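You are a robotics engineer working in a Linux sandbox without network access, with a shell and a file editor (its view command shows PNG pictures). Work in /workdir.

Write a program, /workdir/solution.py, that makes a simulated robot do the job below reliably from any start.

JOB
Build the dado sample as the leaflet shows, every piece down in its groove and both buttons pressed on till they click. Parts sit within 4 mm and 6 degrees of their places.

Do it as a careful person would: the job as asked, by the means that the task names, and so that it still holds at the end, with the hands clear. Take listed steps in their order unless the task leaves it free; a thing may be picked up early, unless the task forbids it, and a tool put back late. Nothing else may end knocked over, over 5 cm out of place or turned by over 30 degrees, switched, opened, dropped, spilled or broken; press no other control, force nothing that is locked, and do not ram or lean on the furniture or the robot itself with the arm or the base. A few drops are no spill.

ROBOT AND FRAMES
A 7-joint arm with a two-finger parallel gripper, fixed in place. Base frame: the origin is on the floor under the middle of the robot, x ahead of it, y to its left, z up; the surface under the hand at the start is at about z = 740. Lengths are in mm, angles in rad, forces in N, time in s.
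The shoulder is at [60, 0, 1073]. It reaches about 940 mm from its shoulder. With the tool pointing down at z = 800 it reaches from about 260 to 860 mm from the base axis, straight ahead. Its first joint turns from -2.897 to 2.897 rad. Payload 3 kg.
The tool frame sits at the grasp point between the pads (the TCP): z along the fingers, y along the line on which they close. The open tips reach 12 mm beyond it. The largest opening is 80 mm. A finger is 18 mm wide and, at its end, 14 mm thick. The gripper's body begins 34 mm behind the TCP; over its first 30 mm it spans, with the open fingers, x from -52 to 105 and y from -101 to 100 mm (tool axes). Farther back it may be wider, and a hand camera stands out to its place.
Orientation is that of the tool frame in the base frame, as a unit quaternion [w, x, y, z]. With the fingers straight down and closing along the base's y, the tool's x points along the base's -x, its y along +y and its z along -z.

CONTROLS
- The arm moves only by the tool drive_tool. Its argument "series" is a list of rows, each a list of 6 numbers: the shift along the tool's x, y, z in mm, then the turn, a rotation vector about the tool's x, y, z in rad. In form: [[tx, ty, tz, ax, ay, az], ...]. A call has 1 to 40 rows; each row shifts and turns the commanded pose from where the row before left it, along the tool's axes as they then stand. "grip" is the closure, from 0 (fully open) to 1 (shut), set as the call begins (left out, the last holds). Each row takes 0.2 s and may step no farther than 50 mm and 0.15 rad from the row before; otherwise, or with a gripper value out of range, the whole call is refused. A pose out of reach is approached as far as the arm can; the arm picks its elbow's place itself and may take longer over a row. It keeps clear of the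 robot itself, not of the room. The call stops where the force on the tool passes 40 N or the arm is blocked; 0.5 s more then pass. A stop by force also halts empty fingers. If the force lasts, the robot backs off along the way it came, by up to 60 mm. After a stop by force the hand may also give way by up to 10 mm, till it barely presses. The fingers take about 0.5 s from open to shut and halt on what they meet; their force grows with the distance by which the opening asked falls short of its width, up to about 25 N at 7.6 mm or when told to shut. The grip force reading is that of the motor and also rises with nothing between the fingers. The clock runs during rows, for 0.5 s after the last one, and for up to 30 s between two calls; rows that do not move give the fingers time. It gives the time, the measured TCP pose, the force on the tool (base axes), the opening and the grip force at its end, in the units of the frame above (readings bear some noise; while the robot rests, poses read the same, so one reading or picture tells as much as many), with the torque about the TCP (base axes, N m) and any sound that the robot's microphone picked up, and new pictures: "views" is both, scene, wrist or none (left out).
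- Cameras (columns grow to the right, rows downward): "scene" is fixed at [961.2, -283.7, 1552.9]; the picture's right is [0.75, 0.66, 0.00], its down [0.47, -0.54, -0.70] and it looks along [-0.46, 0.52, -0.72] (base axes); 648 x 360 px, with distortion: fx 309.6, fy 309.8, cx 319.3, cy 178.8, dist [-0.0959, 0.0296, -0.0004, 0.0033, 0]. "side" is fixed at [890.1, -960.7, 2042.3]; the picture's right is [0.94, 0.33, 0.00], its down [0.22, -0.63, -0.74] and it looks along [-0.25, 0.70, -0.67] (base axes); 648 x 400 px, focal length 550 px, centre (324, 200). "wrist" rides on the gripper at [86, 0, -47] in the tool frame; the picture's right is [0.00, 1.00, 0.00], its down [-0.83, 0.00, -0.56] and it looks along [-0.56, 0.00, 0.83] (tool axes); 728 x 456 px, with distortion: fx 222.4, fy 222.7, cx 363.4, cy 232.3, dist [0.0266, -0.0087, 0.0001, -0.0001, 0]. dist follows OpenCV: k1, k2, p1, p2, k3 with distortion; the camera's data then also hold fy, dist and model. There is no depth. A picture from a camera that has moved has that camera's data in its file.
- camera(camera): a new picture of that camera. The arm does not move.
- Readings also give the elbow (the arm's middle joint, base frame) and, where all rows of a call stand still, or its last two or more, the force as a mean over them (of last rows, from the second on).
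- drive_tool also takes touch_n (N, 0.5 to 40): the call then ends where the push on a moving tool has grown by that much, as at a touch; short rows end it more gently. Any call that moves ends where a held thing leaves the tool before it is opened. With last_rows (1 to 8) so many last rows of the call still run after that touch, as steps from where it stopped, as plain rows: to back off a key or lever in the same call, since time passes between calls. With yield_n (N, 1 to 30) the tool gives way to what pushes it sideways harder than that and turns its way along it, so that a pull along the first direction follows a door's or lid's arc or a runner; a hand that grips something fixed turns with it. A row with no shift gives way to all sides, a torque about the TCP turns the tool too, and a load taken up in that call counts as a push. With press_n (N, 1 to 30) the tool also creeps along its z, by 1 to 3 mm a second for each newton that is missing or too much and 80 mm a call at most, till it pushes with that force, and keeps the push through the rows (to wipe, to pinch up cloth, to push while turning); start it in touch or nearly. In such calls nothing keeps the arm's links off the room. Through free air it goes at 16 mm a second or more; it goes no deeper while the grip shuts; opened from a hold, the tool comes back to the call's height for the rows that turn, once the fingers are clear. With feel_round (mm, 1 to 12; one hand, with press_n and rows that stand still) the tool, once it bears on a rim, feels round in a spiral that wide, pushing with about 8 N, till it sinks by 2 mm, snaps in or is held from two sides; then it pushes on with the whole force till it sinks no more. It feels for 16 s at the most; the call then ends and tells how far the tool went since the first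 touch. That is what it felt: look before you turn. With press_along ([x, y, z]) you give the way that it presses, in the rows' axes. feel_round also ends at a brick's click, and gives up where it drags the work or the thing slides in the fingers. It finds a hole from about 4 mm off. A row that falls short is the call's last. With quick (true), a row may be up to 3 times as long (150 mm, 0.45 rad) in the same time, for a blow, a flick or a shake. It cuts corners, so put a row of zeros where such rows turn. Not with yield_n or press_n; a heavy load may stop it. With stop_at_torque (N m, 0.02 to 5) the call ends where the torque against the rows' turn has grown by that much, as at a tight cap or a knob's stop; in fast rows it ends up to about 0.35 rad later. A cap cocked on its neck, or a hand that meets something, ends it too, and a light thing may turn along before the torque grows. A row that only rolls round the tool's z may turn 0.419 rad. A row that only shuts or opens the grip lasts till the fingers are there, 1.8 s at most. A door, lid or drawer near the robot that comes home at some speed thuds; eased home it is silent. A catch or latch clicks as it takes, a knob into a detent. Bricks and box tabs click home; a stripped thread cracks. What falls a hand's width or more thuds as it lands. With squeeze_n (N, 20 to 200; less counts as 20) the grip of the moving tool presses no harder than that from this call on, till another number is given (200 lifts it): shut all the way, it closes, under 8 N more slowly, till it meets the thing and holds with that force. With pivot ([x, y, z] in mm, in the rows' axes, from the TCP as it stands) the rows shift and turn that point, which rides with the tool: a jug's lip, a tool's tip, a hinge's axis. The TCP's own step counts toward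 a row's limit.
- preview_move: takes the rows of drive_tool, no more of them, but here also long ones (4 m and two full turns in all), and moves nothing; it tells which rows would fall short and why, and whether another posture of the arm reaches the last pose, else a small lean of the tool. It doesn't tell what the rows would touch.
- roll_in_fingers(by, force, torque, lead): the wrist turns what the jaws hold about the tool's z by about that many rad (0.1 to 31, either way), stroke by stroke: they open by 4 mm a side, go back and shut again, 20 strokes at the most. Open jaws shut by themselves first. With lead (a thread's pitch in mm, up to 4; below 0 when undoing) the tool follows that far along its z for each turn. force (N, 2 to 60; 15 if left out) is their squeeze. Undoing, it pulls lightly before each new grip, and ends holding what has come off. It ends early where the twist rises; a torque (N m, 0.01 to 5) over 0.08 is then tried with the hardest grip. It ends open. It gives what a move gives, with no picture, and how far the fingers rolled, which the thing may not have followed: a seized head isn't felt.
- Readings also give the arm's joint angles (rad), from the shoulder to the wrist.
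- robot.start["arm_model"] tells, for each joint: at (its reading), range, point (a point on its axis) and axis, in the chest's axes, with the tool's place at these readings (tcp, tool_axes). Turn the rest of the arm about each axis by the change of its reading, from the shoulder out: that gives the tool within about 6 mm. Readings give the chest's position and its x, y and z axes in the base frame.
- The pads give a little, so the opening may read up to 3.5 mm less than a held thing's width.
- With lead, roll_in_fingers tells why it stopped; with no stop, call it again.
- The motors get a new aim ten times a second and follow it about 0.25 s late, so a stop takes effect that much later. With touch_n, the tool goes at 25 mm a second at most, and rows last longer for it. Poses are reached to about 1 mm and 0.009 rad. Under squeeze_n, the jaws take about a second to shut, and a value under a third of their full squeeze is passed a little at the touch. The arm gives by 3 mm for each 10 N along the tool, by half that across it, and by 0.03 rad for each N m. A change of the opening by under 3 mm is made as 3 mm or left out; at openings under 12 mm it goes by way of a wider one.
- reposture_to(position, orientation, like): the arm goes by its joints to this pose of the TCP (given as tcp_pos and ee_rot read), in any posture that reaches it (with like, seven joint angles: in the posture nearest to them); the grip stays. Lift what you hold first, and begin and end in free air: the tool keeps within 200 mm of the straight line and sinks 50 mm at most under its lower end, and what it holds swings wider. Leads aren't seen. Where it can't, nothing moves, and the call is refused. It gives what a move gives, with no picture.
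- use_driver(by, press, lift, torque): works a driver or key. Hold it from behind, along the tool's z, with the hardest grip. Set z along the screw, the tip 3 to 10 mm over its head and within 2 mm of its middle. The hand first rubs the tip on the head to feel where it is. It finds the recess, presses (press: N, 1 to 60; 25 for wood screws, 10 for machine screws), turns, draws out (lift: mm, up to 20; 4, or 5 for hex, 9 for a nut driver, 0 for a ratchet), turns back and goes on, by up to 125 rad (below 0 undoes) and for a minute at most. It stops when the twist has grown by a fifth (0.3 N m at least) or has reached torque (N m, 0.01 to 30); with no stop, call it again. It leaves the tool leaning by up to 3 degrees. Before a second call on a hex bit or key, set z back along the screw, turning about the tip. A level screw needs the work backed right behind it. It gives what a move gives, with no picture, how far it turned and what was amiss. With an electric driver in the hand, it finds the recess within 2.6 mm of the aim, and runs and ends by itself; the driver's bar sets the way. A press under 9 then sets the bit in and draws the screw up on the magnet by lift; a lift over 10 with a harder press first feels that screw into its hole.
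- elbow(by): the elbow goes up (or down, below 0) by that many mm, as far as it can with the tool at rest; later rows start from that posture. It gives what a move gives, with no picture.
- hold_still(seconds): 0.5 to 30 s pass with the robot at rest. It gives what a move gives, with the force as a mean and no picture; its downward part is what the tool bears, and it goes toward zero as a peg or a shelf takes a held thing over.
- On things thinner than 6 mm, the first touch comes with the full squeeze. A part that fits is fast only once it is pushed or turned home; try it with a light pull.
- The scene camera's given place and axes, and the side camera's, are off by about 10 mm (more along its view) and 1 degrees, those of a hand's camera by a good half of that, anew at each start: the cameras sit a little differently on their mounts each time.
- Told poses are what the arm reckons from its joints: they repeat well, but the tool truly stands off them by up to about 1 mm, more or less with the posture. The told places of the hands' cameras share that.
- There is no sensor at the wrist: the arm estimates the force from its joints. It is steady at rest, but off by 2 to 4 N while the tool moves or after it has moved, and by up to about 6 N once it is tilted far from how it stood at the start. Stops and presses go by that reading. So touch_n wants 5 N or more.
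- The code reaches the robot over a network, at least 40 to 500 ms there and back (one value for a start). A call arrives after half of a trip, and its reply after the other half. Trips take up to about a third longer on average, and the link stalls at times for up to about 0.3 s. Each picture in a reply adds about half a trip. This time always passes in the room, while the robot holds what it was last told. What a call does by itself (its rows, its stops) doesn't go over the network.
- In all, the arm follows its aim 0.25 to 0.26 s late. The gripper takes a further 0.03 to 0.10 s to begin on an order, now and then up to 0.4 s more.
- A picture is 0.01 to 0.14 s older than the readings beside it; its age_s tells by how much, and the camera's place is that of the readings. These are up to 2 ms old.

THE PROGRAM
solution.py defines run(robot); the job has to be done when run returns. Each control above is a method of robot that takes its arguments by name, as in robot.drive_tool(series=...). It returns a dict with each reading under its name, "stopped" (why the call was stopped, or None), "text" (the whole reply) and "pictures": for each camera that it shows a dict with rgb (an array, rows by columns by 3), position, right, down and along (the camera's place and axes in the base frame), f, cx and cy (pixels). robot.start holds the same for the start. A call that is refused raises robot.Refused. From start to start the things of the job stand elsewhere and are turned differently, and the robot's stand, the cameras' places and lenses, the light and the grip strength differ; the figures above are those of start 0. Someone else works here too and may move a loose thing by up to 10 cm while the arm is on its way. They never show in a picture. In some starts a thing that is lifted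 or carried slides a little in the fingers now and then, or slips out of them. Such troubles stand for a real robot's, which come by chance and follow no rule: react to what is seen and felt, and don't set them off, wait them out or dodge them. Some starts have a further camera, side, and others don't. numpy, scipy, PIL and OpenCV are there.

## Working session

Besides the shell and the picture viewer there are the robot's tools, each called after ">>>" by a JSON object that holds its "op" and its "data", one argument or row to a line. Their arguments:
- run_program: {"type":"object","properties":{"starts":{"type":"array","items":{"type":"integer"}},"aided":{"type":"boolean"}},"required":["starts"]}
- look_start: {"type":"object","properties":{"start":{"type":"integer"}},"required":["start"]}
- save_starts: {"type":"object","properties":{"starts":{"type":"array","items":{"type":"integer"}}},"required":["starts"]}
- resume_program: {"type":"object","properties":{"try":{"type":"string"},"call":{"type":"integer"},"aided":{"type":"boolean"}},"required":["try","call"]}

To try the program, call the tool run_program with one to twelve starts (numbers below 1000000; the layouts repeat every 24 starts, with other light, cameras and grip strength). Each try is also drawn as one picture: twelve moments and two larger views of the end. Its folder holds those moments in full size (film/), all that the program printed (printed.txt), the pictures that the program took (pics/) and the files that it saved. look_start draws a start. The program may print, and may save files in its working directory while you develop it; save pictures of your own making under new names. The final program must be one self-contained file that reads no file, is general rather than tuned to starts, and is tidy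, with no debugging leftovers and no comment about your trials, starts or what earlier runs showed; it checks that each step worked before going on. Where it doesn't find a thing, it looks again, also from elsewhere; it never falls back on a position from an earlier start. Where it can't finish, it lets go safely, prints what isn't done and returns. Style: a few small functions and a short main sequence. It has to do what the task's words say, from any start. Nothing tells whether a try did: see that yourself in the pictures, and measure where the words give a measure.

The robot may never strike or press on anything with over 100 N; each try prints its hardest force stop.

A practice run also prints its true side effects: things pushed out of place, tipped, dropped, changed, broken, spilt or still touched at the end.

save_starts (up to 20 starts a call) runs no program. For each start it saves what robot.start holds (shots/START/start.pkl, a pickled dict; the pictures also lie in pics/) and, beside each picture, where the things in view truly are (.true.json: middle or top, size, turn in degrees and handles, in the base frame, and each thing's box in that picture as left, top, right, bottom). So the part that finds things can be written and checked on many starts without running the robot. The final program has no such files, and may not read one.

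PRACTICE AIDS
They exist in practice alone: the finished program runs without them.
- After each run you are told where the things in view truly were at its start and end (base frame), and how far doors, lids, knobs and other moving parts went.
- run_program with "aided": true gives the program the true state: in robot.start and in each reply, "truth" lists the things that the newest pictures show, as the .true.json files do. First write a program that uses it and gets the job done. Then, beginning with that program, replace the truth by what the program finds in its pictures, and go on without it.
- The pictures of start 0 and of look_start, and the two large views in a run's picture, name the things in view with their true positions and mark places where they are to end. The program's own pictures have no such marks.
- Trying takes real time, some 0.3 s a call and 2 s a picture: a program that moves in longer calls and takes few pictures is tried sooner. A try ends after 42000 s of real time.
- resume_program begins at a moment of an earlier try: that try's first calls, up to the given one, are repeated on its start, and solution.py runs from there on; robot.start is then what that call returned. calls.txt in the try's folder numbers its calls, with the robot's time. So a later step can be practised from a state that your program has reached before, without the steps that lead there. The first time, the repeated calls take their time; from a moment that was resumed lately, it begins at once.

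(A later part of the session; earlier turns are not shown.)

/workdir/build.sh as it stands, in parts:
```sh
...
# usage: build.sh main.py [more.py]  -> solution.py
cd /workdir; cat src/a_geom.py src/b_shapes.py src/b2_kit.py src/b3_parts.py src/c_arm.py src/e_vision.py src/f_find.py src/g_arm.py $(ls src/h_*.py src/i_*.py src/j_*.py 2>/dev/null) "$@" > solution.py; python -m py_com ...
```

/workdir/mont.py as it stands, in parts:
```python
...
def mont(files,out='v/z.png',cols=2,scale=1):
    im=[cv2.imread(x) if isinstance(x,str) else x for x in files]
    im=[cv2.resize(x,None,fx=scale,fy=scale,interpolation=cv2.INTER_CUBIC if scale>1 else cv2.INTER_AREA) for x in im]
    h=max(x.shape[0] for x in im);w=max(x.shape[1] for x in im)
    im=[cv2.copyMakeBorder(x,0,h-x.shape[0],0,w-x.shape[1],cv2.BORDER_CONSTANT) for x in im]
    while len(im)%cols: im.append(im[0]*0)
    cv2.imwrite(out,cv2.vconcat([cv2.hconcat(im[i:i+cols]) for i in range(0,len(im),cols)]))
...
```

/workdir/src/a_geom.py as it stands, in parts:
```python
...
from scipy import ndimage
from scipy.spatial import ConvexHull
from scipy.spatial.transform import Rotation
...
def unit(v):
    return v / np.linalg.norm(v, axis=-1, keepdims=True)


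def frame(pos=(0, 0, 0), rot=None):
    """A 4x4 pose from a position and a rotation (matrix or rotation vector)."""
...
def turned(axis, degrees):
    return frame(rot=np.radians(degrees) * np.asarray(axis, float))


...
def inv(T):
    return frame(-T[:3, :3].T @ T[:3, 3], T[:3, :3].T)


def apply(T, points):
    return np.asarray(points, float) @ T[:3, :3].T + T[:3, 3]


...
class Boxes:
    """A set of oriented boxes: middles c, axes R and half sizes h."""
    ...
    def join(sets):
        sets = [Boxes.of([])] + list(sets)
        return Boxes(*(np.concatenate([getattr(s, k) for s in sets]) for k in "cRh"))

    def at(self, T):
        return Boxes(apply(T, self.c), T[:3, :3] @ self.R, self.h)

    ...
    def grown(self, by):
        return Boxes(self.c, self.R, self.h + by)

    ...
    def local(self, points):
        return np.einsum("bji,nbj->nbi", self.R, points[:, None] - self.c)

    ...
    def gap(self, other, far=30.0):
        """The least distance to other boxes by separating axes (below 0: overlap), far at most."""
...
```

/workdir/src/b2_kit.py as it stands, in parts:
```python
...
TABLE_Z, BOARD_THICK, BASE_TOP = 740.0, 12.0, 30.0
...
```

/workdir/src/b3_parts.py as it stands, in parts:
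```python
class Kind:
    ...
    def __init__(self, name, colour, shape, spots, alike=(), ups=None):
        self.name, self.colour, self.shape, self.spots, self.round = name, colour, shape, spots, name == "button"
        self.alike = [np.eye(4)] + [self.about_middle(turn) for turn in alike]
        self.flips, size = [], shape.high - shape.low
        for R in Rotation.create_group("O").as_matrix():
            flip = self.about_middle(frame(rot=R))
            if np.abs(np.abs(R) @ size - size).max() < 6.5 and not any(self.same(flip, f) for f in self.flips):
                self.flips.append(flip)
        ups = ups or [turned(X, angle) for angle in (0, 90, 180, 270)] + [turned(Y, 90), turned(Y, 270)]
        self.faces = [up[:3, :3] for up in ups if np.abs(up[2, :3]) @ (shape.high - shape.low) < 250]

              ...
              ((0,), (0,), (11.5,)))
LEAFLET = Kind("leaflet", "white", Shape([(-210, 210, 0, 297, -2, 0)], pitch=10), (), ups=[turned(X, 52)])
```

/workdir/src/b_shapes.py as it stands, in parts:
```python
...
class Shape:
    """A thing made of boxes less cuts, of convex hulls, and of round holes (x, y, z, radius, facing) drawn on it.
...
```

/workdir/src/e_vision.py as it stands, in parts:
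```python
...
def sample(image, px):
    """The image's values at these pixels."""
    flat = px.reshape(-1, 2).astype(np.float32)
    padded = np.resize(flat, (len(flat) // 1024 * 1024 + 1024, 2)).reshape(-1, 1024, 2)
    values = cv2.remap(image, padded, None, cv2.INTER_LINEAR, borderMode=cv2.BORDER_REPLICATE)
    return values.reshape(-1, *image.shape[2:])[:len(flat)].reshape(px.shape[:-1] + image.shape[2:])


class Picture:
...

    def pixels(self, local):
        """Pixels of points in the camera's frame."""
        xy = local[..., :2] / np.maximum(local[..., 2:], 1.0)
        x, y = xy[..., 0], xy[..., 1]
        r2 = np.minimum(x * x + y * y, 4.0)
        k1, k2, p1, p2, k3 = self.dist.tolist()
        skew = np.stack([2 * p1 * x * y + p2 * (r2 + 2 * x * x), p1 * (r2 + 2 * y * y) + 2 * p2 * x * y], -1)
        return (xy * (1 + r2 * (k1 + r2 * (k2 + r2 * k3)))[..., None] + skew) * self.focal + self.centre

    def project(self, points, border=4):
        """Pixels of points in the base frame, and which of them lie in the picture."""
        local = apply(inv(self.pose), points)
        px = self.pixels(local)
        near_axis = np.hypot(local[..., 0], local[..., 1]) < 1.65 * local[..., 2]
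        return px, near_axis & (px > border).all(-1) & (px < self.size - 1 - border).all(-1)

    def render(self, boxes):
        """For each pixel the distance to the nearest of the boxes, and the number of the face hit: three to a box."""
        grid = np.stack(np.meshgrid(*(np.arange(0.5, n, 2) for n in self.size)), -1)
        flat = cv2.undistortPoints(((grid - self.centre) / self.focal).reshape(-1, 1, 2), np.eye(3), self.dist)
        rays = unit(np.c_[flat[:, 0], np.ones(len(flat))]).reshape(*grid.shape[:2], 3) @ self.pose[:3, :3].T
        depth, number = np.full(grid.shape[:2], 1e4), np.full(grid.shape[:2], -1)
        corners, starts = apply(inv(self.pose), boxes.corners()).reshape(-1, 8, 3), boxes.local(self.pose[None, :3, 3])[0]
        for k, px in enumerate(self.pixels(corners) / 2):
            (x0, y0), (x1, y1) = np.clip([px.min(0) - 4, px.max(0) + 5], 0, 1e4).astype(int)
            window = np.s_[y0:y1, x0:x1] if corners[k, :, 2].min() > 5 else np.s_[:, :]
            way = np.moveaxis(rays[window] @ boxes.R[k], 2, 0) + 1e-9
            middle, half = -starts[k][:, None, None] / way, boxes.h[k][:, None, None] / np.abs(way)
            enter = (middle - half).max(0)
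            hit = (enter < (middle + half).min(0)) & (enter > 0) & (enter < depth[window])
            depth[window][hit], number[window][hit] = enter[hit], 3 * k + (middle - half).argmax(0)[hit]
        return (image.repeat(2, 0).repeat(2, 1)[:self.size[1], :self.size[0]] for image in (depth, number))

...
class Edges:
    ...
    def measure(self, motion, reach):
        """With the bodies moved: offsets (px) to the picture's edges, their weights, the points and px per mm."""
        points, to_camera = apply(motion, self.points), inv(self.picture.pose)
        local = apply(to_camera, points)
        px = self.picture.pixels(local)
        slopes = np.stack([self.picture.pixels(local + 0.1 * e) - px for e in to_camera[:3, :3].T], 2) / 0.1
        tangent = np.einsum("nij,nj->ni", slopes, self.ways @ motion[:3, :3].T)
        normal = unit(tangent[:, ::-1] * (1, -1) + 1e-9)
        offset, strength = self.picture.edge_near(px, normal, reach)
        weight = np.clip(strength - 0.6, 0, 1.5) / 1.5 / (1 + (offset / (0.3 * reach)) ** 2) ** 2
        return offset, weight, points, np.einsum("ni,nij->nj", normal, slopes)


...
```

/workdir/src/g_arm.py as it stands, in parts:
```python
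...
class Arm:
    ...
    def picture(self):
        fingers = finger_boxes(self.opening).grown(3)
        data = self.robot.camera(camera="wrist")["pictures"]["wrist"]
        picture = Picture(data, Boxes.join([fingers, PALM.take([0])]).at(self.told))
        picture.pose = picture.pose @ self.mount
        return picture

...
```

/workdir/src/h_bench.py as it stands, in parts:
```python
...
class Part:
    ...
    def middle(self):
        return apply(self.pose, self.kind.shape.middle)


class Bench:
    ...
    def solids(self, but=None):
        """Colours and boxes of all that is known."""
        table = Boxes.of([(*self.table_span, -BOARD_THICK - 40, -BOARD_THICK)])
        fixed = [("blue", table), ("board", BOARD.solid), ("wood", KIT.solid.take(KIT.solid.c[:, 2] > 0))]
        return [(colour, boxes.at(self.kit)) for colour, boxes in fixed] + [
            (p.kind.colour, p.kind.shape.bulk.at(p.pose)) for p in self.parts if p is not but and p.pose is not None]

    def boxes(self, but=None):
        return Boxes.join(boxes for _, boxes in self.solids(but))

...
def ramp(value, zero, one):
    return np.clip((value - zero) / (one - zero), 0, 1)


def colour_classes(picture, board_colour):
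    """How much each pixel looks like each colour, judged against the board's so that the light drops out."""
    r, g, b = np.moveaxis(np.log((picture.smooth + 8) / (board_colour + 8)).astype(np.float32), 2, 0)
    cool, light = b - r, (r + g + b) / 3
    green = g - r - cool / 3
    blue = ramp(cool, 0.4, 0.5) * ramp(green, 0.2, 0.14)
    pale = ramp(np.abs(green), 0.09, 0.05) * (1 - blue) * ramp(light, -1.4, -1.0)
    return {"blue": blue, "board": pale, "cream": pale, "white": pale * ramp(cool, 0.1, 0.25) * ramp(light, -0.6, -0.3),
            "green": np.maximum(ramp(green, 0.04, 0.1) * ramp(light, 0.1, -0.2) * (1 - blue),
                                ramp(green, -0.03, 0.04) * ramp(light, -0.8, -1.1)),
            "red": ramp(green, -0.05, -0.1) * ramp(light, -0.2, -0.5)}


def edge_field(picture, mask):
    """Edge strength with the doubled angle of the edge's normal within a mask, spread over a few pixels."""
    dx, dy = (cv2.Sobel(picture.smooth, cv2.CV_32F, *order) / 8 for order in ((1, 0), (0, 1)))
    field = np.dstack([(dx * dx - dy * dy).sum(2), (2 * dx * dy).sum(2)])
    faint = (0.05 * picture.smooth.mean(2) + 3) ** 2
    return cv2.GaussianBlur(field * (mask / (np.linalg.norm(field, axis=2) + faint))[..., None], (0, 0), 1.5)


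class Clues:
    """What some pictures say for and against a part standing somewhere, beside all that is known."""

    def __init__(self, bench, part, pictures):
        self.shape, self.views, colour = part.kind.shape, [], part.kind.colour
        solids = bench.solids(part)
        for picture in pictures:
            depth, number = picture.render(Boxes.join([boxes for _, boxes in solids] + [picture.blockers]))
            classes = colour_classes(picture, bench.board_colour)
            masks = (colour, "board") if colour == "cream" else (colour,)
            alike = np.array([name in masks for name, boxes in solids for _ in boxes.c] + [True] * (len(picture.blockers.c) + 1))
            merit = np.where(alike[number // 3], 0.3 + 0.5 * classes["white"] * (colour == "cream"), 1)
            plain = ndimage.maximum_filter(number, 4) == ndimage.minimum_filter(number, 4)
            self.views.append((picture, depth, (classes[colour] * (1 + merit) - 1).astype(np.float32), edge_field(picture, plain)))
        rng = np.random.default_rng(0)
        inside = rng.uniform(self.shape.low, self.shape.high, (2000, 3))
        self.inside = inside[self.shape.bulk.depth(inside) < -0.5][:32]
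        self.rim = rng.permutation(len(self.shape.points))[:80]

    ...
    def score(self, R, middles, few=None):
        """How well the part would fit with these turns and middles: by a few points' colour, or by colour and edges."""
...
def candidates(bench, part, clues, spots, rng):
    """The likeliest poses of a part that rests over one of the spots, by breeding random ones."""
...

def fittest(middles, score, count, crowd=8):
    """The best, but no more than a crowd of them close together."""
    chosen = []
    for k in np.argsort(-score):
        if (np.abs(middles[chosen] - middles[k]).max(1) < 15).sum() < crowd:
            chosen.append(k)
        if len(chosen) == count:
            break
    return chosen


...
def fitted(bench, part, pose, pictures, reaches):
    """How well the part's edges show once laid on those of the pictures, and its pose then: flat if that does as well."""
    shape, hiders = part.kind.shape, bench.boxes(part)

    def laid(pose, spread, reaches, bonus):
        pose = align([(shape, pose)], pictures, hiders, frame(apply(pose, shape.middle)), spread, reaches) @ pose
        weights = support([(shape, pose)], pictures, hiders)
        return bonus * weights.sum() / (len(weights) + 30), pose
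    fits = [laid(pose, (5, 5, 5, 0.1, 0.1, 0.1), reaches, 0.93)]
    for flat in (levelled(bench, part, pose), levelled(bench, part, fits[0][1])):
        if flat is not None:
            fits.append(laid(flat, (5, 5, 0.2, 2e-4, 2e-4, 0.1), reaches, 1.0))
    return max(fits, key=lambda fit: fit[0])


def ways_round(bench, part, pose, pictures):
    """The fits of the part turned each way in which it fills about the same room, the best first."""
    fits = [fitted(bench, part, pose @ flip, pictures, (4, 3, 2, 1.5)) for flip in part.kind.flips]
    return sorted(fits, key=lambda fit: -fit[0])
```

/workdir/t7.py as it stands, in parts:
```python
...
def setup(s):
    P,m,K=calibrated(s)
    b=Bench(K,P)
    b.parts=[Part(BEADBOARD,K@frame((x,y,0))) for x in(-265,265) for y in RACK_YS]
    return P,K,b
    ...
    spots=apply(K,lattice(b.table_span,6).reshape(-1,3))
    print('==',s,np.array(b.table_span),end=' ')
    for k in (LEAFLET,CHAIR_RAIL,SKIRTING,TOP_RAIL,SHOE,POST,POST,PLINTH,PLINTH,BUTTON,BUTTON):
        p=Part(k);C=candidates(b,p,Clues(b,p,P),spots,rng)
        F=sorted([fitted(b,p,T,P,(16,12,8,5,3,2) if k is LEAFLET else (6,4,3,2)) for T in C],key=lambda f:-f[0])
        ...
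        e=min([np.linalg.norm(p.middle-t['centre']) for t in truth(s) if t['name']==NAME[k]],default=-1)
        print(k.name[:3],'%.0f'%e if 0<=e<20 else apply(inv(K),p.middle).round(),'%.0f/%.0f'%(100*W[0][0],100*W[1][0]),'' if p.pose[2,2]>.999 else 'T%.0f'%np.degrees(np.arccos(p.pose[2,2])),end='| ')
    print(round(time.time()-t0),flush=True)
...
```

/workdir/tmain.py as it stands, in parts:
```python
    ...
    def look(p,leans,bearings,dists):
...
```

View /workdir/v/z.png

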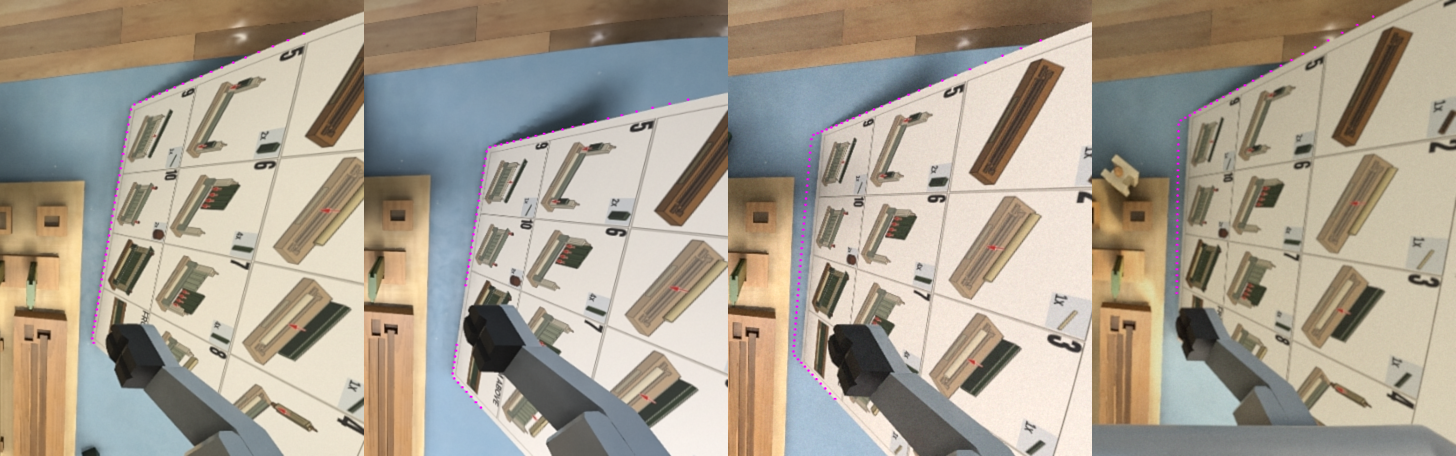

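```bash
cd /workdir && python - <<'EOF'
s=open('src/b3_parts.py').read()
s=s.replace('''Shape([(-210, 210, 0, 297, -2, 0)], pitch=10), (), ups=[turned(X, 52)])''','''Shape([(-210, 210, 0, 297, -2, 0), (-2, 2, -6, 0, -2, 0)], pitch=10), (),
               ups=[turned(X, 60)])''')
open('src/b3_parts.py','w').write(s)
s=open('src/h_bench.py').read()
s=s.replace('''            (p.kind.colour, p.kind.shape.bulk.at(p.pose)) for p in self.parts if p is not but and p.pose is not None]''','''            (p.kind.colour, p.kind.shape.bulk.at(p.pose).grown(6 * (p.kind is LEAFLET)))
            for p in self.parts if p is not but and p.pose is not None]''')
s+='''

def search(bench, part, pictures, spots):
    """The part's likeliest pose over the spots and how sure that is (about 1 for a chance likeness, 3 for a part)."""
    shape, clues, found = part.kind.shape, Clues(bench, part, pictures), []
    size = shape.high - shape.middle
    slides = np.outer(np.linspace(-0.8, 0.8, 81), size * (size == size.max()))
    for pose in candidates(bench, part, clues, spots, np.random.default_rng(len(pictures))):
        pose = fitted(bench, part, pose, pictures, (8, 6, 4, 3, 2))[1]
        scores = clues.score(np.tile(pose[:3, :3], (len(slides), 1, 1)), apply(pose, shape.middle + slides))
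        shown, pose = ways_round(bench, part, pose @ frame(slides[scores.argmax()]), pictures)[0]
        overlap = min(0, 2 + shape.bulk.at(pose).gap(bench.boxes(part)))
        found.append((clues.score(pose[None, :3, :3], apply(pose, shape.middle[None]))[0] + 2 * shown + 0.2 * overlap, pose))
    return max(found, key=lambda one: one[0])
'''
s=s.replace("(4, 3, 2, 1.5)) for flip","(5, 3, 2, 1.5)) for flip")
s=s.replace("reaches, 0.93)]","reaches, 0.9)]")
s=s.replace("self.rim = rng.permutation(len(self.shape.points))[:80]","""inward = np.abs(self.shape.ways) @ (self.shape.high - self.shape.low)
        self.rim = rng.choice(len(inward), 90, p=inward ** -0.4 / (inward ** -0.4).sum())""")
open('src/h_bench.py','w').write(s)
s=open('t7.py').read()
a=s.index("        p=Part(k);C=");b=s.index("        e=min(")
s=s[:a]+"        p=Part(k);sc,p.pose=search(b,p,P,spots);b.parts.append(p)\n"+s[b:]
s=s.replace("'%.0f/%.0f'%(100*W[0][0],100*W[1][0])","'%.1f'%sc").replace("np.array(b.table_span),","")
open('t7.py','w').write(s)
EOF
export OMP_NUM_THREADS=1; (python t7.py 0 4 6 10 > /tmp/a.txt &  python t7.py 11 13 17 18 > /tmp/b.txt; wait); cat /tmp/a.txt /tmp/b.txt
```

```text
== 0 == 11 Traceback (most recent call last):
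  File "/workdir/t7.py", line 14, in <module>
    p=Part(k);sc,p.pose=search(b,p,P,spots);b.parts.append(p)
                        ~~~~~~^^^^^^^^^^^^^
  File "src/h_bench.py", line 222, in search
    for pose in candidates(bench, part, clues, spots, np.random.default_rng(len(pictures))):
                ~~~~~~~~~~^^^^^^^^^^^^^^^^^^^^^^^^^^^^^^^^^^^^^^^^^^^^^^^^^^^^^^^^^^^^^^^^^
  File "src/h_bench.py", line 154, in candidates
    middles = np.concatenate(middles)
ValueError: need at least one array to concatenate
Traceback (most recent call last):
  File "/workdir/t7.py", line 14, in <module>
    p=Part(k);sc,p.pose=search(b,p,P,spots);b.parts.append(p)
                        ~~~~~~^^^^^^^^^^^^^
  File "src/h_bench.py", line 222, in search
    for pose in candidates(bench, part, clues, spots, np.random.default_rng(len(pictures))):
                ~~~~~~~~~~^^^^^^^^^^^^^^^^^^^^^^^^^^^^^^^^^^^^^^^^^^^^^^^^^^^^^^^^^^^^^^^^^
  File "src/h_bench.py", line 154, in candidates
    middles = np.concatenate(middles)
ValueError: need at least one array to concatenate
```

```bash
cd /workdir && sed -i 's/shape.low) < 250\]/shape.low) < 265]/' src/b3_parts.py && export OMP_NUM_THREADS=1; (python t7.py 0 4 6 10 > /tmp/a.txt &  python t7.py 11 13 17 18 > /tmp/b.txt; wait); cat /tmp/a.txt /tmp/b.txt
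```

```text
== 0 lea [-278.  221.  120.] 2.4 T60| cha 1 3.4 | ski 1 3.1 | top 1 3.2 | sho [-330.  181.   94.] 0.1 T120| pos 1 2.9 | pos [-363.  132.  123.] 1.3 T177| pli 1 3.1 | pli 0 2.9 | but [-183. -108.    9.] 2.2 | but [ 420. -188.    9.] 1.9 | 49
== 4 lea [-254.  208.  120.] 2.0 T60| cha 2 3.5 | ski 1 2.9 | top 2 2.9 | sho 2 3.1 | pos 3 2.6 T90| pos [-289.  134.  108.] 1.2 T173| pli 1 2.9 | pli 1 2.6 T180| but [ 420. -190.    9.] 2.0 | but [-318. -246.    9.] 2.0 | 51
== 6 lea [-292.  172.  120.] 2.7 T60| cha 1 3.2 T15| ski 3 2.9 | top 2 3.1 | sho [-259.  103.   32.] 1.7 T12| pos 0 2.5 T90| pos [-366.  135.  104.] 0.8 T86| pli 2 3.5 T90| pli 2 2.8 T180| but [ 261. -284.   -3.] 1.2 T33| but [-201. -107.    9.] 1.6 T17| 47
== 10 lea [-327.  167.  120.] 2.4 T60| cha 2 2.8 T18| ski 2 3.1 | top [-375.  131.   94.] 0.1 T149| sho [-341.   95.   24.] 2.0 T149| pos 2 2.5 | pos [-394.  103.   58.] 0.7 T94| pli 1 3.3 T90| pli 1 2.7 T90| but [ 186. -263.    9.] 2.1 T5| but [-191. -106.    9.] 1.7 T16| 45
== 11 lea [-331.  184.  121.] 2.4 T60| cha 2 3.3 | ski 2 3.1 | top 2 2.9 | sho [-388.  120.   21.] 0.2 T90| pos 1 2.6 T90| pos [-407.  137.   66.] -1.6 T95| pli 2 3.3 | pli 2 3.1 T180| but [308.  92.  -2.] 1.9 | but [-282. -295.   -2.] 1.6 T180| 50
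== 13 lea [-321.  177.  120.] 2.2 T60| cha 1 2.7 T33| ski 1 3.2 | top 1 3.1 | sho 7 2.4 T20| pos 1 2.7 | pos [-427.  115.  118.] 0.7 T173| pli 1 3.1 | pli 1 2.9 T180| but [-332.  -33.    9.] 1.7 | but [ 469. -139.   -1.] 1.1 T97| 48
== 17 lea [-295.  175.  120.] 2.4 T60| cha 1 3.3 | ski 1 3.0 | top [-331.  102.   37.] 0.9 T4| sho [-322.  139.   94.] 1.9 T149| pos 0 2.9 T90| pos [-367.  124.  122.] 0.1 T93| pli 1 2.9 T180| pli 2 2.9 T180| but [-331.   62.    9.] 1.5 | but [126.  95.  -0.] 1.1 T95| 46
== 18 lea [-277.  166.  121.] 2.4 T60| cha 1 3.4 | ski 1 3.1 | top 1 3.1 | sho [-306.  133.   97.] 1.8 T144| pos 1 3.0 | pos [-388.  112.  124.] 0.0 T180| pli 2 3.1 T180| pli 3 2.9 T179| but [ 384. -251.    9.] 1.9 | but [-420. -208.    9.] 1.6 T18| 47
```

```bash
cd /workdir && python - <<'EOF'
s=open('src/h_bench.py').read()
a=s.index("            masks = (colour");b=s.index("        rng = np.random.default_rng(0)")
s=s[:a]+'''            behind = np.array([name for name, boxes in solids for _ in boxes.c] + ["?"] * (len(picture.blockers.c) + 1))
            merit = np.where(np.isin(behind, (colour, "?")), 0.3, 1.0)[number // 3]
            if colour == "cream":
                merit = np.where((behind == "board")[number // 3], 0.3 + 0.5 * classes["white"], merit)
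            printed = (behind == "white")[number // 3]
            plain = (ndimage.maximum_filter(number, 4) == ndimage.minimum_filter(number, 4)) & ~printed
            merit = classes[colour] * (1 + merit * ~printed) - 1
            self.views.append((picture, depth, merit.astype(np.float32), edge_field(picture, plain)))
'''+s[b:]
s=s.replace("""        self.rim = rng.choice(len(inward), 90, p=inward ** -0.4 / (inward ** -0.4).sum())""","""        odds = self.shape.crease * inward ** -0.4
        self.rim = rng.choice(len(odds), 90, p=odds / odds.sum())""")
open('src/h_bench.py','w').write(s)
EOF
export OMP_NUM_THREADS=1; (python t7.py 0 4 6 10 1 2 3 5 7 > /tmp/a.txt &  python t7.py 11 13 17 18 8 9 12 14 16 > /tmp/b.txt; wait); cat /tmp/a.txt /tmp/b.txt | sed 's/lea [^|]*|//'
```

```text
== 0  cha 1 3.4 | ski 1 3.1 | top 1 3.2 | sho [-55.  19.  42.] 1.4 T45| pos 1 2.8 | pos [  14. -139.   18.] 1.2 T90| pli 1 3.1 | pli 0 2.9 | but [-183. -108.    9.] 2.9 | but [ 420. -188.    9.] 2.6 | 48
== 4  cha 2 3.5 | ski 1 2.8 | top 2 2.9 | sho 2 2.9 | pos 3 2.6 T90| pos 1 2.2 | pli 1 2.9 | pli 1 2.6 T180| but [ 420. -190.    9.] 2.8 | but [-318. -246.    9.] 2.4 T14| 49
== 6  cha 1 3.2 T15| ski 3 2.9 | top 2 3.1 | sho [-584. -149.   -0.] 1.6 T67| pos 6 1.2 | pos [  38. -136.   18.] 1.3 T90| pli 2 3.5 T90| pli 2 2.8 T180| but [ 260. -284.   -3.] 2.8 | but [-201. -108.    9.] 2.6 | 49
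== 10  cha 2 2.9 T19| ski 2 3.1 | top [ 4. 14. 44.] 1.0 T44| sho [-177.  -48.   39.] 1.2 T49| pos 2 2.4 | pos [-248. -106.   38.] 0.8 T90| pli 1 3.3 T90| pli 1 2.7 T90| but [-191. -105.   10.] 2.5 T5| but [ 186. -263.    9.] 1.8 T22| 46
== 1  cha 1 3.4 | ski 1 3.1 | top 1 2.9 | sho 1 3.0 | pos 1 2.7 | pos 2 2.4 | pli 1 2.9 T180| pli 1 2.6 | but [-364.   51.    9.] 2.4 | but [297.  82.  -3.] 2.2 | 49
== 2  cha 1 3.2 | ski 1 3.1 | top [25. 14. 45.] 0.9 T39| sho [  13. -187.   21.] 2.3 T12| pos [-61. -41.  49.] 1.4 T90| pos 2 2.4 | pli 1 3.2 T180| pli 3 2.9 T179| but [-142. -298.   -3.] 2.8 | but [ 418. -201.    9.] 2.3 | 46
== 3  cha 2 3.2 | ski 2 3.0 | top 2 3.0 | sho [-51.  28.  32.] 0.1 T125| pos [-53. -43.  48.] 1.1 T90| pos [-465.  224.   14.] 0.7 T98| pli 2 3.0 T180| pli 2 2.8 | but [ 335. -114.   10.] 2.0 T24| but [-428.   10.    9.] 1.1 T23| 50
== 5  cha 2 3.2 | ski 2 3.2 | top 2 3.0 | sho 1 3.0 | pos 3 2.5 | pos 2 2.4 | pli 3 3.4 T179| pli 2 2.9 | but [ 112. -312.   -2.] 2.9 | but [-459. -120.   -2.] 2.7 | 51
== 7  cha 1 3.2 | ski 2 3.0 | top 1 2.9 | sho [-78.  19.  41.] 1.5 T43| pos 2 2.5 | pos [-29. -46.  48.] 0.3 T92| pli 2 3.1 T180| pli 2 2.8 | but [ 377. -195.    9.] 2.4 | but [-358. -121.   10.] 2.1 T17| 47
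== 11  cha 2 3.3 | ski 2 3.1 | top 2 3.0 | sho [-582. -197.   -3.] 1.9 T90| pos 2 2.9 | pos [-34.  13.  49.] 0.6 T90| pli 2 3.2 | pli 2 3.1 T180| but [308.  92.  -2.] 2.5 | but [-283. -295.   -2.] 2.4 T180| 48
== 13  cha 3 2.3 T37| ski 1 3.3 | top 1 3.1 | sho [-13.  14.  39.] 1.7 | pos 1 2.7 | pos 1 2.7 | pli 1 3.1 | pli 1 2.9 T180| but [ 470. -139.   -2.] 2.6 T180| but [-332.  -33.   10.] 2.0 T7| 46
== 17  cha 1 3.3 | ski 1 3.1 | top [-14.  13.  48.] 1.0 T43| sho [-172.  -47.   45.] 1.2 T131| pos 0 2.8 T90| pos [ -68. -189.   15.] 1.2 T90| pli 1 2.9 T180| pli 2 2.9 T180| but [127.  95.  -1.] 2.3 T90| but [-331.   62.   10.] 1.7 T24| 47
== 18  cha 1 3.4 | ski 1 3.1 | top 1 3.2 | sho [-5. 19. 41.] 1.5 T58| pos 1 3.1 | pos 1 2.5 | pli 2 3.2 T180| pli 3 2.9 T179| but [-421. -208.   10.] 2.6 | but [ 384. -251.   10.] 2.2 T3| 48
== 8  cha 1 3.4 | ski 1 3.1 | top [28. 14. 47.] 1.1 T47| sho [-539.  342.    0.] 1.0 T168| pos [-138.  239.    4.] 0.5 T91| pos 1 2.8 | pli 1 3.1 T180| pli 3 3.0 T180| but [ 188. -110.    9.] 2.5 | but [-428.  -65.    9.] 2.0 | 43
== 9  cha 1 3.4 | ski 1 3.2 | top 1 3.1 | sho [17. 19. 40.] 0.8 T39| pos 1 3.2 | pos 2 2.9 | pli 1 3.2 T90| pli 2 3.1 T90| but [-452. -171.   -3.] 2.4 | but [ 363. -198.    9.] 2.4 | 50
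== 12  cha 2 3.2 | ski 2 2.7 | top 3 2.5 | sho [-36.  19.  44.] 1.5 T43| pos 2 2.2 T90| pos [-438.  193.    5.] 1.0 T91| pli 3 2.7 T180| pli 2 2.4 | but [ 175. -162.    9.] 2.4 | but [-345. -253.    8.] 1.0 T70| 49
== 14  cha 1 3.3 T14| ski 1 3.3 | top [-586.  -42.    2.] 1.4 | sho [-6. 19. 44.] 1.6 T47| pos 2 3.0 | pos [ 79. -46.  48.] 1.1 T90| pli 1 3.0 | pli 1 2.9 | but [-447.  -73.   -3.] 2.5 | but [ 331. -230.    9.] 2.4 | 48
== 16  cha 0 3.6 | ski 1 3.4 | top [-17.  14.  46.] 1.4 T40| sho [   8. -189.   17.] 2.4 | pos [ 45. -37.  43.] 0.9 T90| pos [-248.  -52.   38.] 0.0 T93| pli 1 3.2 | pli 1 2.9 | but [-408.  -13.    9.] 2.1 | but [ 254. -322.   -0.] 1.4 T34| 46
```

```bash
cd /workdir && python - <<'EOF'
s=open('src/e_vision.py').read()
a=s.index("    def pixels(");b=s.index("    def render(")
s=s[:a]+'''    def project(self, points):
        """Pixels of points in the base frame, and which of them lie in the picture."""
        to_camera = inv(self.pose).astype(points.dtype)
        x, y, z = to_camera[:3, :3] @ points.reshape(-1, 3).T + to_camera[:3, 3:]
        x, y = x / np.maximum(z, 1), y / np.maximum(z, 1)
        r2 = np.minimum(x * x + y * y, 4)
        k1, k2, p1, p2, k3 = self.dist.tolist()
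        stretch = 1 + r2 * (k1 + r2 * (k2 + r2 * k3)) + 2 * (p1 * y + p2 * x)
        (fx, fy), (cx, cy), (width, height) = self.focal.tolist(), self.centre.tolist(), self.size.tolist()
        u, v = (x * stretch + p2 * r2) * fx + cx, (y * stretch + p1 * r2) * fy + cy
        seen = (z > 1) & (r2 < 2.9) & (u > 4) & (v > 4) & (u < width - 5) & (v < height - 5)
        return np.stack([u, v], 1).reshape(*points.shape[:-1], 2), seen.reshape(points.shape[:-1])

    def rays(self, px):
        """The directions, in the base frame, in which these pixels look."""
        flat = cv2.undistortPoints(((px - self.centre) / self.focal).reshape(-1, 1, 2), np.eye(3), self.dist)
        return unit(np.c_[flat[:, 0], np.ones(len(flat))]).reshape(*px.shape[:-1], 3) @ self.pose[:3, :3].T

'''+s[b:]
a=s.index("        grid = np.stack(np.meshgrid(*(np.arange(0.5");b=s.index("            way = np.moveaxis(rays[window]")
s=s[:a]+'''        rays = self.rays(np.stack(np.meshgrid(*(np.arange(0.5, n, 2) for n in self.size)), -1))
        depth, number = np.full(rays.shape[:2], 1e4), np.full(rays.shape[:2], -1)
        corners, starts = boxes.corners().reshape(-1, 8, 3), boxes.local(self.pose[None, :3, 3])[0]
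        ahead = ((corners - self.pose[:3, 3]) @ self.pose[:3, 2]).min(1) > 5
        for k, px in enumerate(self.project(corners)[0] / 2):
            (x0, y0), (x1, y1) = np.clip([px.min(0) - 4, px.max(0) + 5], 0, 1e4).astype(int)
            window = np.s_[y0:y1, x0:x1] if ahead[k] else np.s_[:, :]
'''+s[b:]
a=s.index("        points, to_camera = apply(motion");b=s.index('        tangent = np.einsum')
s=s[:a]+'''        points = apply(motion, self.points)
        px = self.picture.project(points)[0]
        slopes = np.stack([self.picture.project(points + 0.1 * e)[0] - px for e in np.eye(3)], 2) / 0.1
'''+s[b:]
open('src/e_vision.py','w').write(s)

s=open('src/h_bench.py').read()
a=s.index("class Clues:");b=s.index("def fittest(")
s=s[:a]+'''def straight_edges(picture, mask):
    """The eye and the rays through both ends of each straight edge that lies mostly within the mask."""
    lines = cv2.createLineSegmentDetector().detect(cv2.cvtColor(picture.rgb, cv2.COLOR_RGB2GRAY))[0]
    ends = np.zeros((1, 2, 2)) if lines is None else lines.reshape(-1, 2, 2).astype(float)
    along = np.einsum("kj,nji->nki", np.linspace((0.9, 0.1), (0.1, 0.9), 7), ends)
    rows = np.concatenate([np.tile(picture.pose[:3, 3], (len(ends), 1, 1)), picture.rays(ends)], 1)
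    return rows[sample(mask.astype(np.float32), along).mean(1) > 0.6]


class Clues:
    """What some pictures say for and against a part standing somewhere, beside all that is known."""

    def __init__(self, bench, part, pictures):
        self.shape, self.views, self.lines, colour = part.kind.shape, [], [], part.kind.colour
        solids = bench.solids(part)
        for picture in pictures:
            depth, number = picture.render(Boxes.join([boxes for _, boxes in solids] + [picture.blockers]))
            names = np.array([name for name, boxes in solids for _ in boxes.c] + ["?"] * (len(picture.blockers.c) + 1))
            classes, printed = colour_classes(picture, bench.board_colour), (names == "white")[number // 3]
            alike = np.isin(names, ("?", colour, "wood") + ("board",) * (colour == "cream"))[number // 3]
            merit = np.where(alike, 0.2 + 0.5 * classes["white"] * (colour == "cream"), 1) * ~printed
            plain = (ndimage.maximum_filter(number, 4) == ndimage.minimum_filter(number, 4)) & ~printed
            self.views.append((picture, depth, (classes[colour] * (1 + merit) - 1).astype(np.float32), edge_field(picture, plain)))
            self.lines.append(straight_edges(picture, plain & (number >= 0) & ndimage.maximum_filter(classes[colour] > 0.5, 5)))
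        self.rng = np.random.default_rng(len(pictures))
        inside = self.rng.uniform(self.shape.low, self.shape.high, (2000, 3))
        self.inside = inside[self.shape.bulk.depth(inside) < -0.5][:32]
        odds = self.shape.crease * (np.abs(self.shape.ways) @ (self.shape.high - self.shape.low)) ** -0.4
        self.rim = self.rng.choice(len(odds), 90, p=odds / odds.sum())

    @staticmethod
    def _in_sight(picture, depth, points):
        px, seen = picture.project(points)
        column, row = np.moveaxis(px.astype(int) * seen[..., None], -1, 0)
        to_eye = picture.pose[:3, 3].astype(points.dtype) - points
        return px, seen & (np.einsum("...i,...i", to_eye, to_eye) < (depth[row, column] + 3) ** 2), to_eye

    def colour(self, points):
        """From -1 (the wrong colour in all pictures, or in none of them) to 1 for each point."""
        total, count = 0, 0
        for picture, depth, merit, _ in self.views:
            px, seen, _ = self._in_sight(picture, depth, points)
            total, count = total + seen * sample(merit, px), count + seen
        return np.where(count > 0, total / (0.8 * count + 0.2 * len(self.views)), -1)

    def edges(self, R, middles, rim):
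        """How well these edge points lie on edges that nothing known accounts for."""
        shape, total, count = self.shape, 0, 0
        offsets, ways, *faces = ((v[rim] @ R.transpose(0, 2, 1)).astype(np.float32) for v in (
            shape.points - shape.middle, shape.ways, shape.face_a, shape.face_b))
        points = offsets + middles[:, None].astype(np.float32)
        for picture, depth, _, field in self.views:
            px, seen, to_eye = self._in_sight(picture, depth, points)
            seen &= np.maximum(*(np.einsum("...i,...i", face, to_eye) for face in faces)) > 0
            (u, v), (c, s) = (np.moveaxis(a, 2, 0) for a in (picture.project(points + ways)[0] - px, sample(field, px)))
            total += (seen * (c * (v * v - u * u) - 2 * s * u * v) / (u * u + v * v + 1e-6)).mean(1)
            count += seen.mean(1)
        return total / (0.8 * count + 0.12 * len(self.views))

    def score(self, R, middles, share=1.0):
        """How well the part would fit with these turns and middles, judged by a share of its points."""
        inside = (self.inside[:int(32 * share)] - self.shape.middle) @ R.transpose(0, 2, 1) + middles[:, None]
        return self.colour(inside.astype(np.float32)).mean(1) + 3 * self.edges(R, middles, self.rim[:int(90 * share)])


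def yawed(angles, R):
    return Rotation.from_rotvec(np.outer(angles, Z)).as_matrix() @ R


def guesses_by_colour(bench, part, clues, spots, count):
    """Random resting poses (turns and middles) over those spots where the part's colour is seen."""
    faces, ground = np.array(part.kind.faces), bench.ground(spots, part)
    heights = np.abs(faces[:, 2]) @ (part.kind.shape.high - part.kind.shape.middle)
    middles = np.concatenate([np.c_[spots[:, :2], ground + height] for height in heights])
    odds = np.exp(5 * clues.colour(middles))
    drawn = clues.rng.choice(len(middles), count, p=odds / odds.sum())
    return yawed(clues.rng.uniform(0, 2 * np.pi, count), faces[drawn // len(spots)]), middles[drawn]


def guesses_by_lines(bench, part, clues, spots, count):
    """Random resting poses over the spots that put one of the part's edges on a straight edge in a picture."""
    shape, rng, lines = part.kind.shape, clues.rng, np.concatenate(clues.lines)
    if not len(lines):
        return np.zeros((0, 3, 3)), np.zeros((0, 3))
    odds = np.linalg.norm(lines[:, 1] - lines[:, 2], axis=1) ** 1.5
    eye, first, last = lines[rng.choice(len(lines), count, p=odds / odds.sum())].transpose(1, 0, 2)
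    R, k = rng.choice(part.kind.faces, count), rng.choice(np.flatnonzero(shape.crease), count)
    way, normal = np.einsum("nij,nj->ni", R, shape.ways[k]), np.cross(first, last)
    yaw = np.arctan2(normal[:, 0], -normal[:, 1]) - np.arctan2(way[:, 1], way[:, 0]) + np.pi * rng.integers(2, size=count)
    R = yawed(np.where(np.abs(way[:, 2]) < 0.9, yaw, rng.uniform(0, 2 * np.pi, count)), R)
    offset = np.einsum("nij,nj->ni", R, shape.points[k] - shape.middle)
    z = bench.kit[2, 3] - BOARD_THICK * rng.integers(2, size=count) + np.abs(R[:, 2]) @ (shape.high - shape.middle)
    ray = first + (last - first) * rng.uniform(0, 1, (count, 1))
    middles = eye + ray * ((z + offset[:, 2] - eye[:, 2]) / ray[:, 2])[:, None] - offset
    over = cKDTree(spots[:, :2]).query(middles[:, :2], distance_upper_bound=10)[0] < 10
    return R[over], middles[over]


def candidates(bench, part, clues, spots):
    """The likeliest poses of a part that rests over one of the spots, bred from random ones."""
    shape, rng = part.kind.shape, clues.rng
    R, middles = map(np.concatenate, zip(guesses_by_colour(bench, part, clues, spots, 12000),
                                         guesses_by_lines(bench, part, clues, spots, 24000)))
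    best = np.argsort(-clues.score(R, middles, 0.2))[:2000]
    R, middles = R[best], middles[best]
    score, size = clues.score(R, middles), shape.high - shape.middle
    for keep, step in ((150, 4), (80, 3), (60, 3), (40, 2), (30, 1.5), (20, 1)):
        parents = np.repeat(fittest(middles, score, keep), 8)
        turn = rng.normal(0, step / np.sqrt((size ** 2).sum() - size ** 2), (len(parents), 3))
        shift = R[parents] @ rng.normal(0, step * (0.5 + size / 50), (len(parents), 3))[..., None]
        young = R[parents] @ Rotation.from_rotvec(turn).as_matrix(), middles[parents] + shift[..., 0] * (1, 1, 0.6)
        R, middles = np.concatenate([R, young[0]]), np.concatenate([middles, young[1]])
        score = np.r_[score, clues.score(*young)]
    return [frame(middles[k], R[k]) @ frame(-shape.middle) for k in fittest(middles, score, 3, 1)]


'''+s[b:]
s=s.replace("candidates(bench, part, clues, spots, np.random.default_rng(len(pictures)))","candidates(bench, part, clues, spots)")
open('src/h_bench.py','w').write(s)
s=open('src/a_geom.py').read()
s=s.replace("import ConvexHull","import ConvexHull, cKDTree")
open('src/a_geom.py','w').write(s)
EOF
export OMP_NUM_THREADS=1; (python t7.py 0 6 10 2 3 7 > /tmp/a.txt &  python t7.py 11 17 8 12 14 16 > /tmp/b.txt; wait); cat /tmp/a.txt /tmp/b.txt | sed 's/lea [^|]*|//'
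```

```text
== 0  cha 1 3.7 | ski 1 2.7 | top 1 2.8 | sho 1 3.1 | pos 1 2.9 | pos [  29. -185.   43.] 1.0 T90| pli 1 3.0 | pli 0 2.7 | but [-183. -108.    9.] 3.1 | but [ 420. -188.    9.] 2.7 | 36
== 6  cha 2 3.2 T13| ski 3 2.6 | top 8 2.3 | sho 2 2.9 | pos 1 2.8 T90| pos 2 2.3 | pli 2 3.5 T90| pli 2 2.7 | but [-201. -108.    9.] 2.7 | but [ 260. -284.   -3.] 3.1 | 34
== 10  cha 2 3.2 T19| ski 2 2.8 | top [   2. -132.   15.] 1.1 T149| sho [  -4. -191.   13.] 1.4 T98| pos 2 2.5 | pos 2 2.4 | pli 1 3.4 T90| pli 1 2.7 T90| but [-191. -106.    9.] 2.7 | but [ 186. -262.    9.] 2.2 T4| 36
== 2  cha 1 3.3 | ski 1 2.7 | top 1 2.4 | sho 5 1.9 T151| pos 1 2.4 | pos 2 2.4 | pli 1 3.1 T180| pli 3 3.0 T180| but [-142. -298.   -3.] 3.0 | but [ 418. -201.    9.] 2.3 | 38
== 3  cha 2 3.4 | ski 2 2.6 | top 6 2.3 | sho 2 2.8 | pos 2 2.5 | pos 13 1.6 | pli 2 3.0 T180| pli 2 2.8 | but [ 335. -113.   11.] 2.0 T27| but [-428.    9.    9.] 2.4 | 38
== 7  cha 1 3.4 | ski 2 2.6 | top 1 2.4 | sho 2 2.7 | pos 2 2.5 | pos 5 1.4 | pli 2 3.1 T180| pli 2 2.8 | but [ 377. -195.    9.] 2.4 | but [-358. -121.    9.] 1.9 T21| 40
== 11  cha 2 3.5 | ski 2 2.8 | top 2 2.5 | sho 1 2.9 | pos 1 2.9 T90| pos 2 2.9 | pli 2 3.3 | pli 2 3.0 T180| but [-282. -295.   -2.] 2.8 T180| but [308.  92.  -2.] 2.5 | 36
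== 17  cha 1 3.4 | ski 1 2.7 | top [-341.  117.   -5.] -0.5 T51| sho 0 2.6 | pos 1 3.1 T90| pos 1 2.6 | pli 2 2.9 T180| pli 1 2.9 T180| but [127.  96.  -0.] 2.4 T179| but [-331.   62.   10.] 2.2 T12| 34
== 8  cha 1 3.5 | ski 1 2.8 | top [   1. -125.   13.] 0.7 T114| sho [   2. -191.   16.] 1.8 T13| pos 1 2.9 | pos 1 2.5 | pli 3 3.0 T180| pli 1 2.9 T180| but [ 188. -110.    9.] 2.7 | but [-428.  -65.    9.] 2.2 | 37
== 12  cha 2 3.4 | ski 3 2.5 | top 8 2.0 | sho 4 1.9 T156| pos 2 2.6 T90| pos 2 1.9 | pli 3 2.5 T180| pli 2 2.3 | but [ 175. -162.    9.] 2.6 | but [-346. -253.    9.] 2.2 | 37
== 14  cha 1 3.4 T16| ski 1 3.1 | top 1 2.3 | sho 20 1.3 T9| pos 2 3.0 | pos 2 3.2 T90| pli 1 2.9 | pli 1 2.8 | but [-447.  -73.   -3.] 2.6 | but [366. 379.  25.] 2.0 T130| 38
== 16  cha 0 3.7 | ski 1 3.1 | top [-370.  129.    7.] 1.8 T43| sho [  11. -188.   18.] 2.5 | pos 9 1.9 T88| pos [-484.  211.   11.] 1.0 T85| pli 1 3.2 | pli 1 2.8 | but [ 254. -321.   -1.] 2.0 T90| but [-408.  -13.    9.] 2.3 | 36
```

```bash
cd /workdir && python - <<'EOF'
s=open('src/h_bench.py').read()
s=s.replace("    blue = ramp(cool, 0.4, 0.5) * ramp(green, 0.2, 0.14)\n","    blue = ramp(cool - np.maximum(light, 0), 0.38, 0.48) * ramp(green, 0.2, 0.14)\n")
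open('src/h_bench.py','w').write(s)
EOF
cat > t8.py <<'EOF'
from t7 import *
ims=[]
for s,i in ((0,4),(10,1),(17,1),(16,7),(4,6),(14,4)):
    P,K,b=setup(s);c=colour_classes(P[i],b.board_colour)
    im=sum(c[k][...,None]*np.array(v) for k,v in dict(blue=(255,0,0),green=(0,200,0),red=(0,0,255),cream=(90,120,120),white=(160,130,130)).items())
    ims+=[np.clip(im,0,255).astype(np.uint8)[40:400]]
mont(ims,cols=2)
EOF
python t8.py
```

```text
(no output)
```

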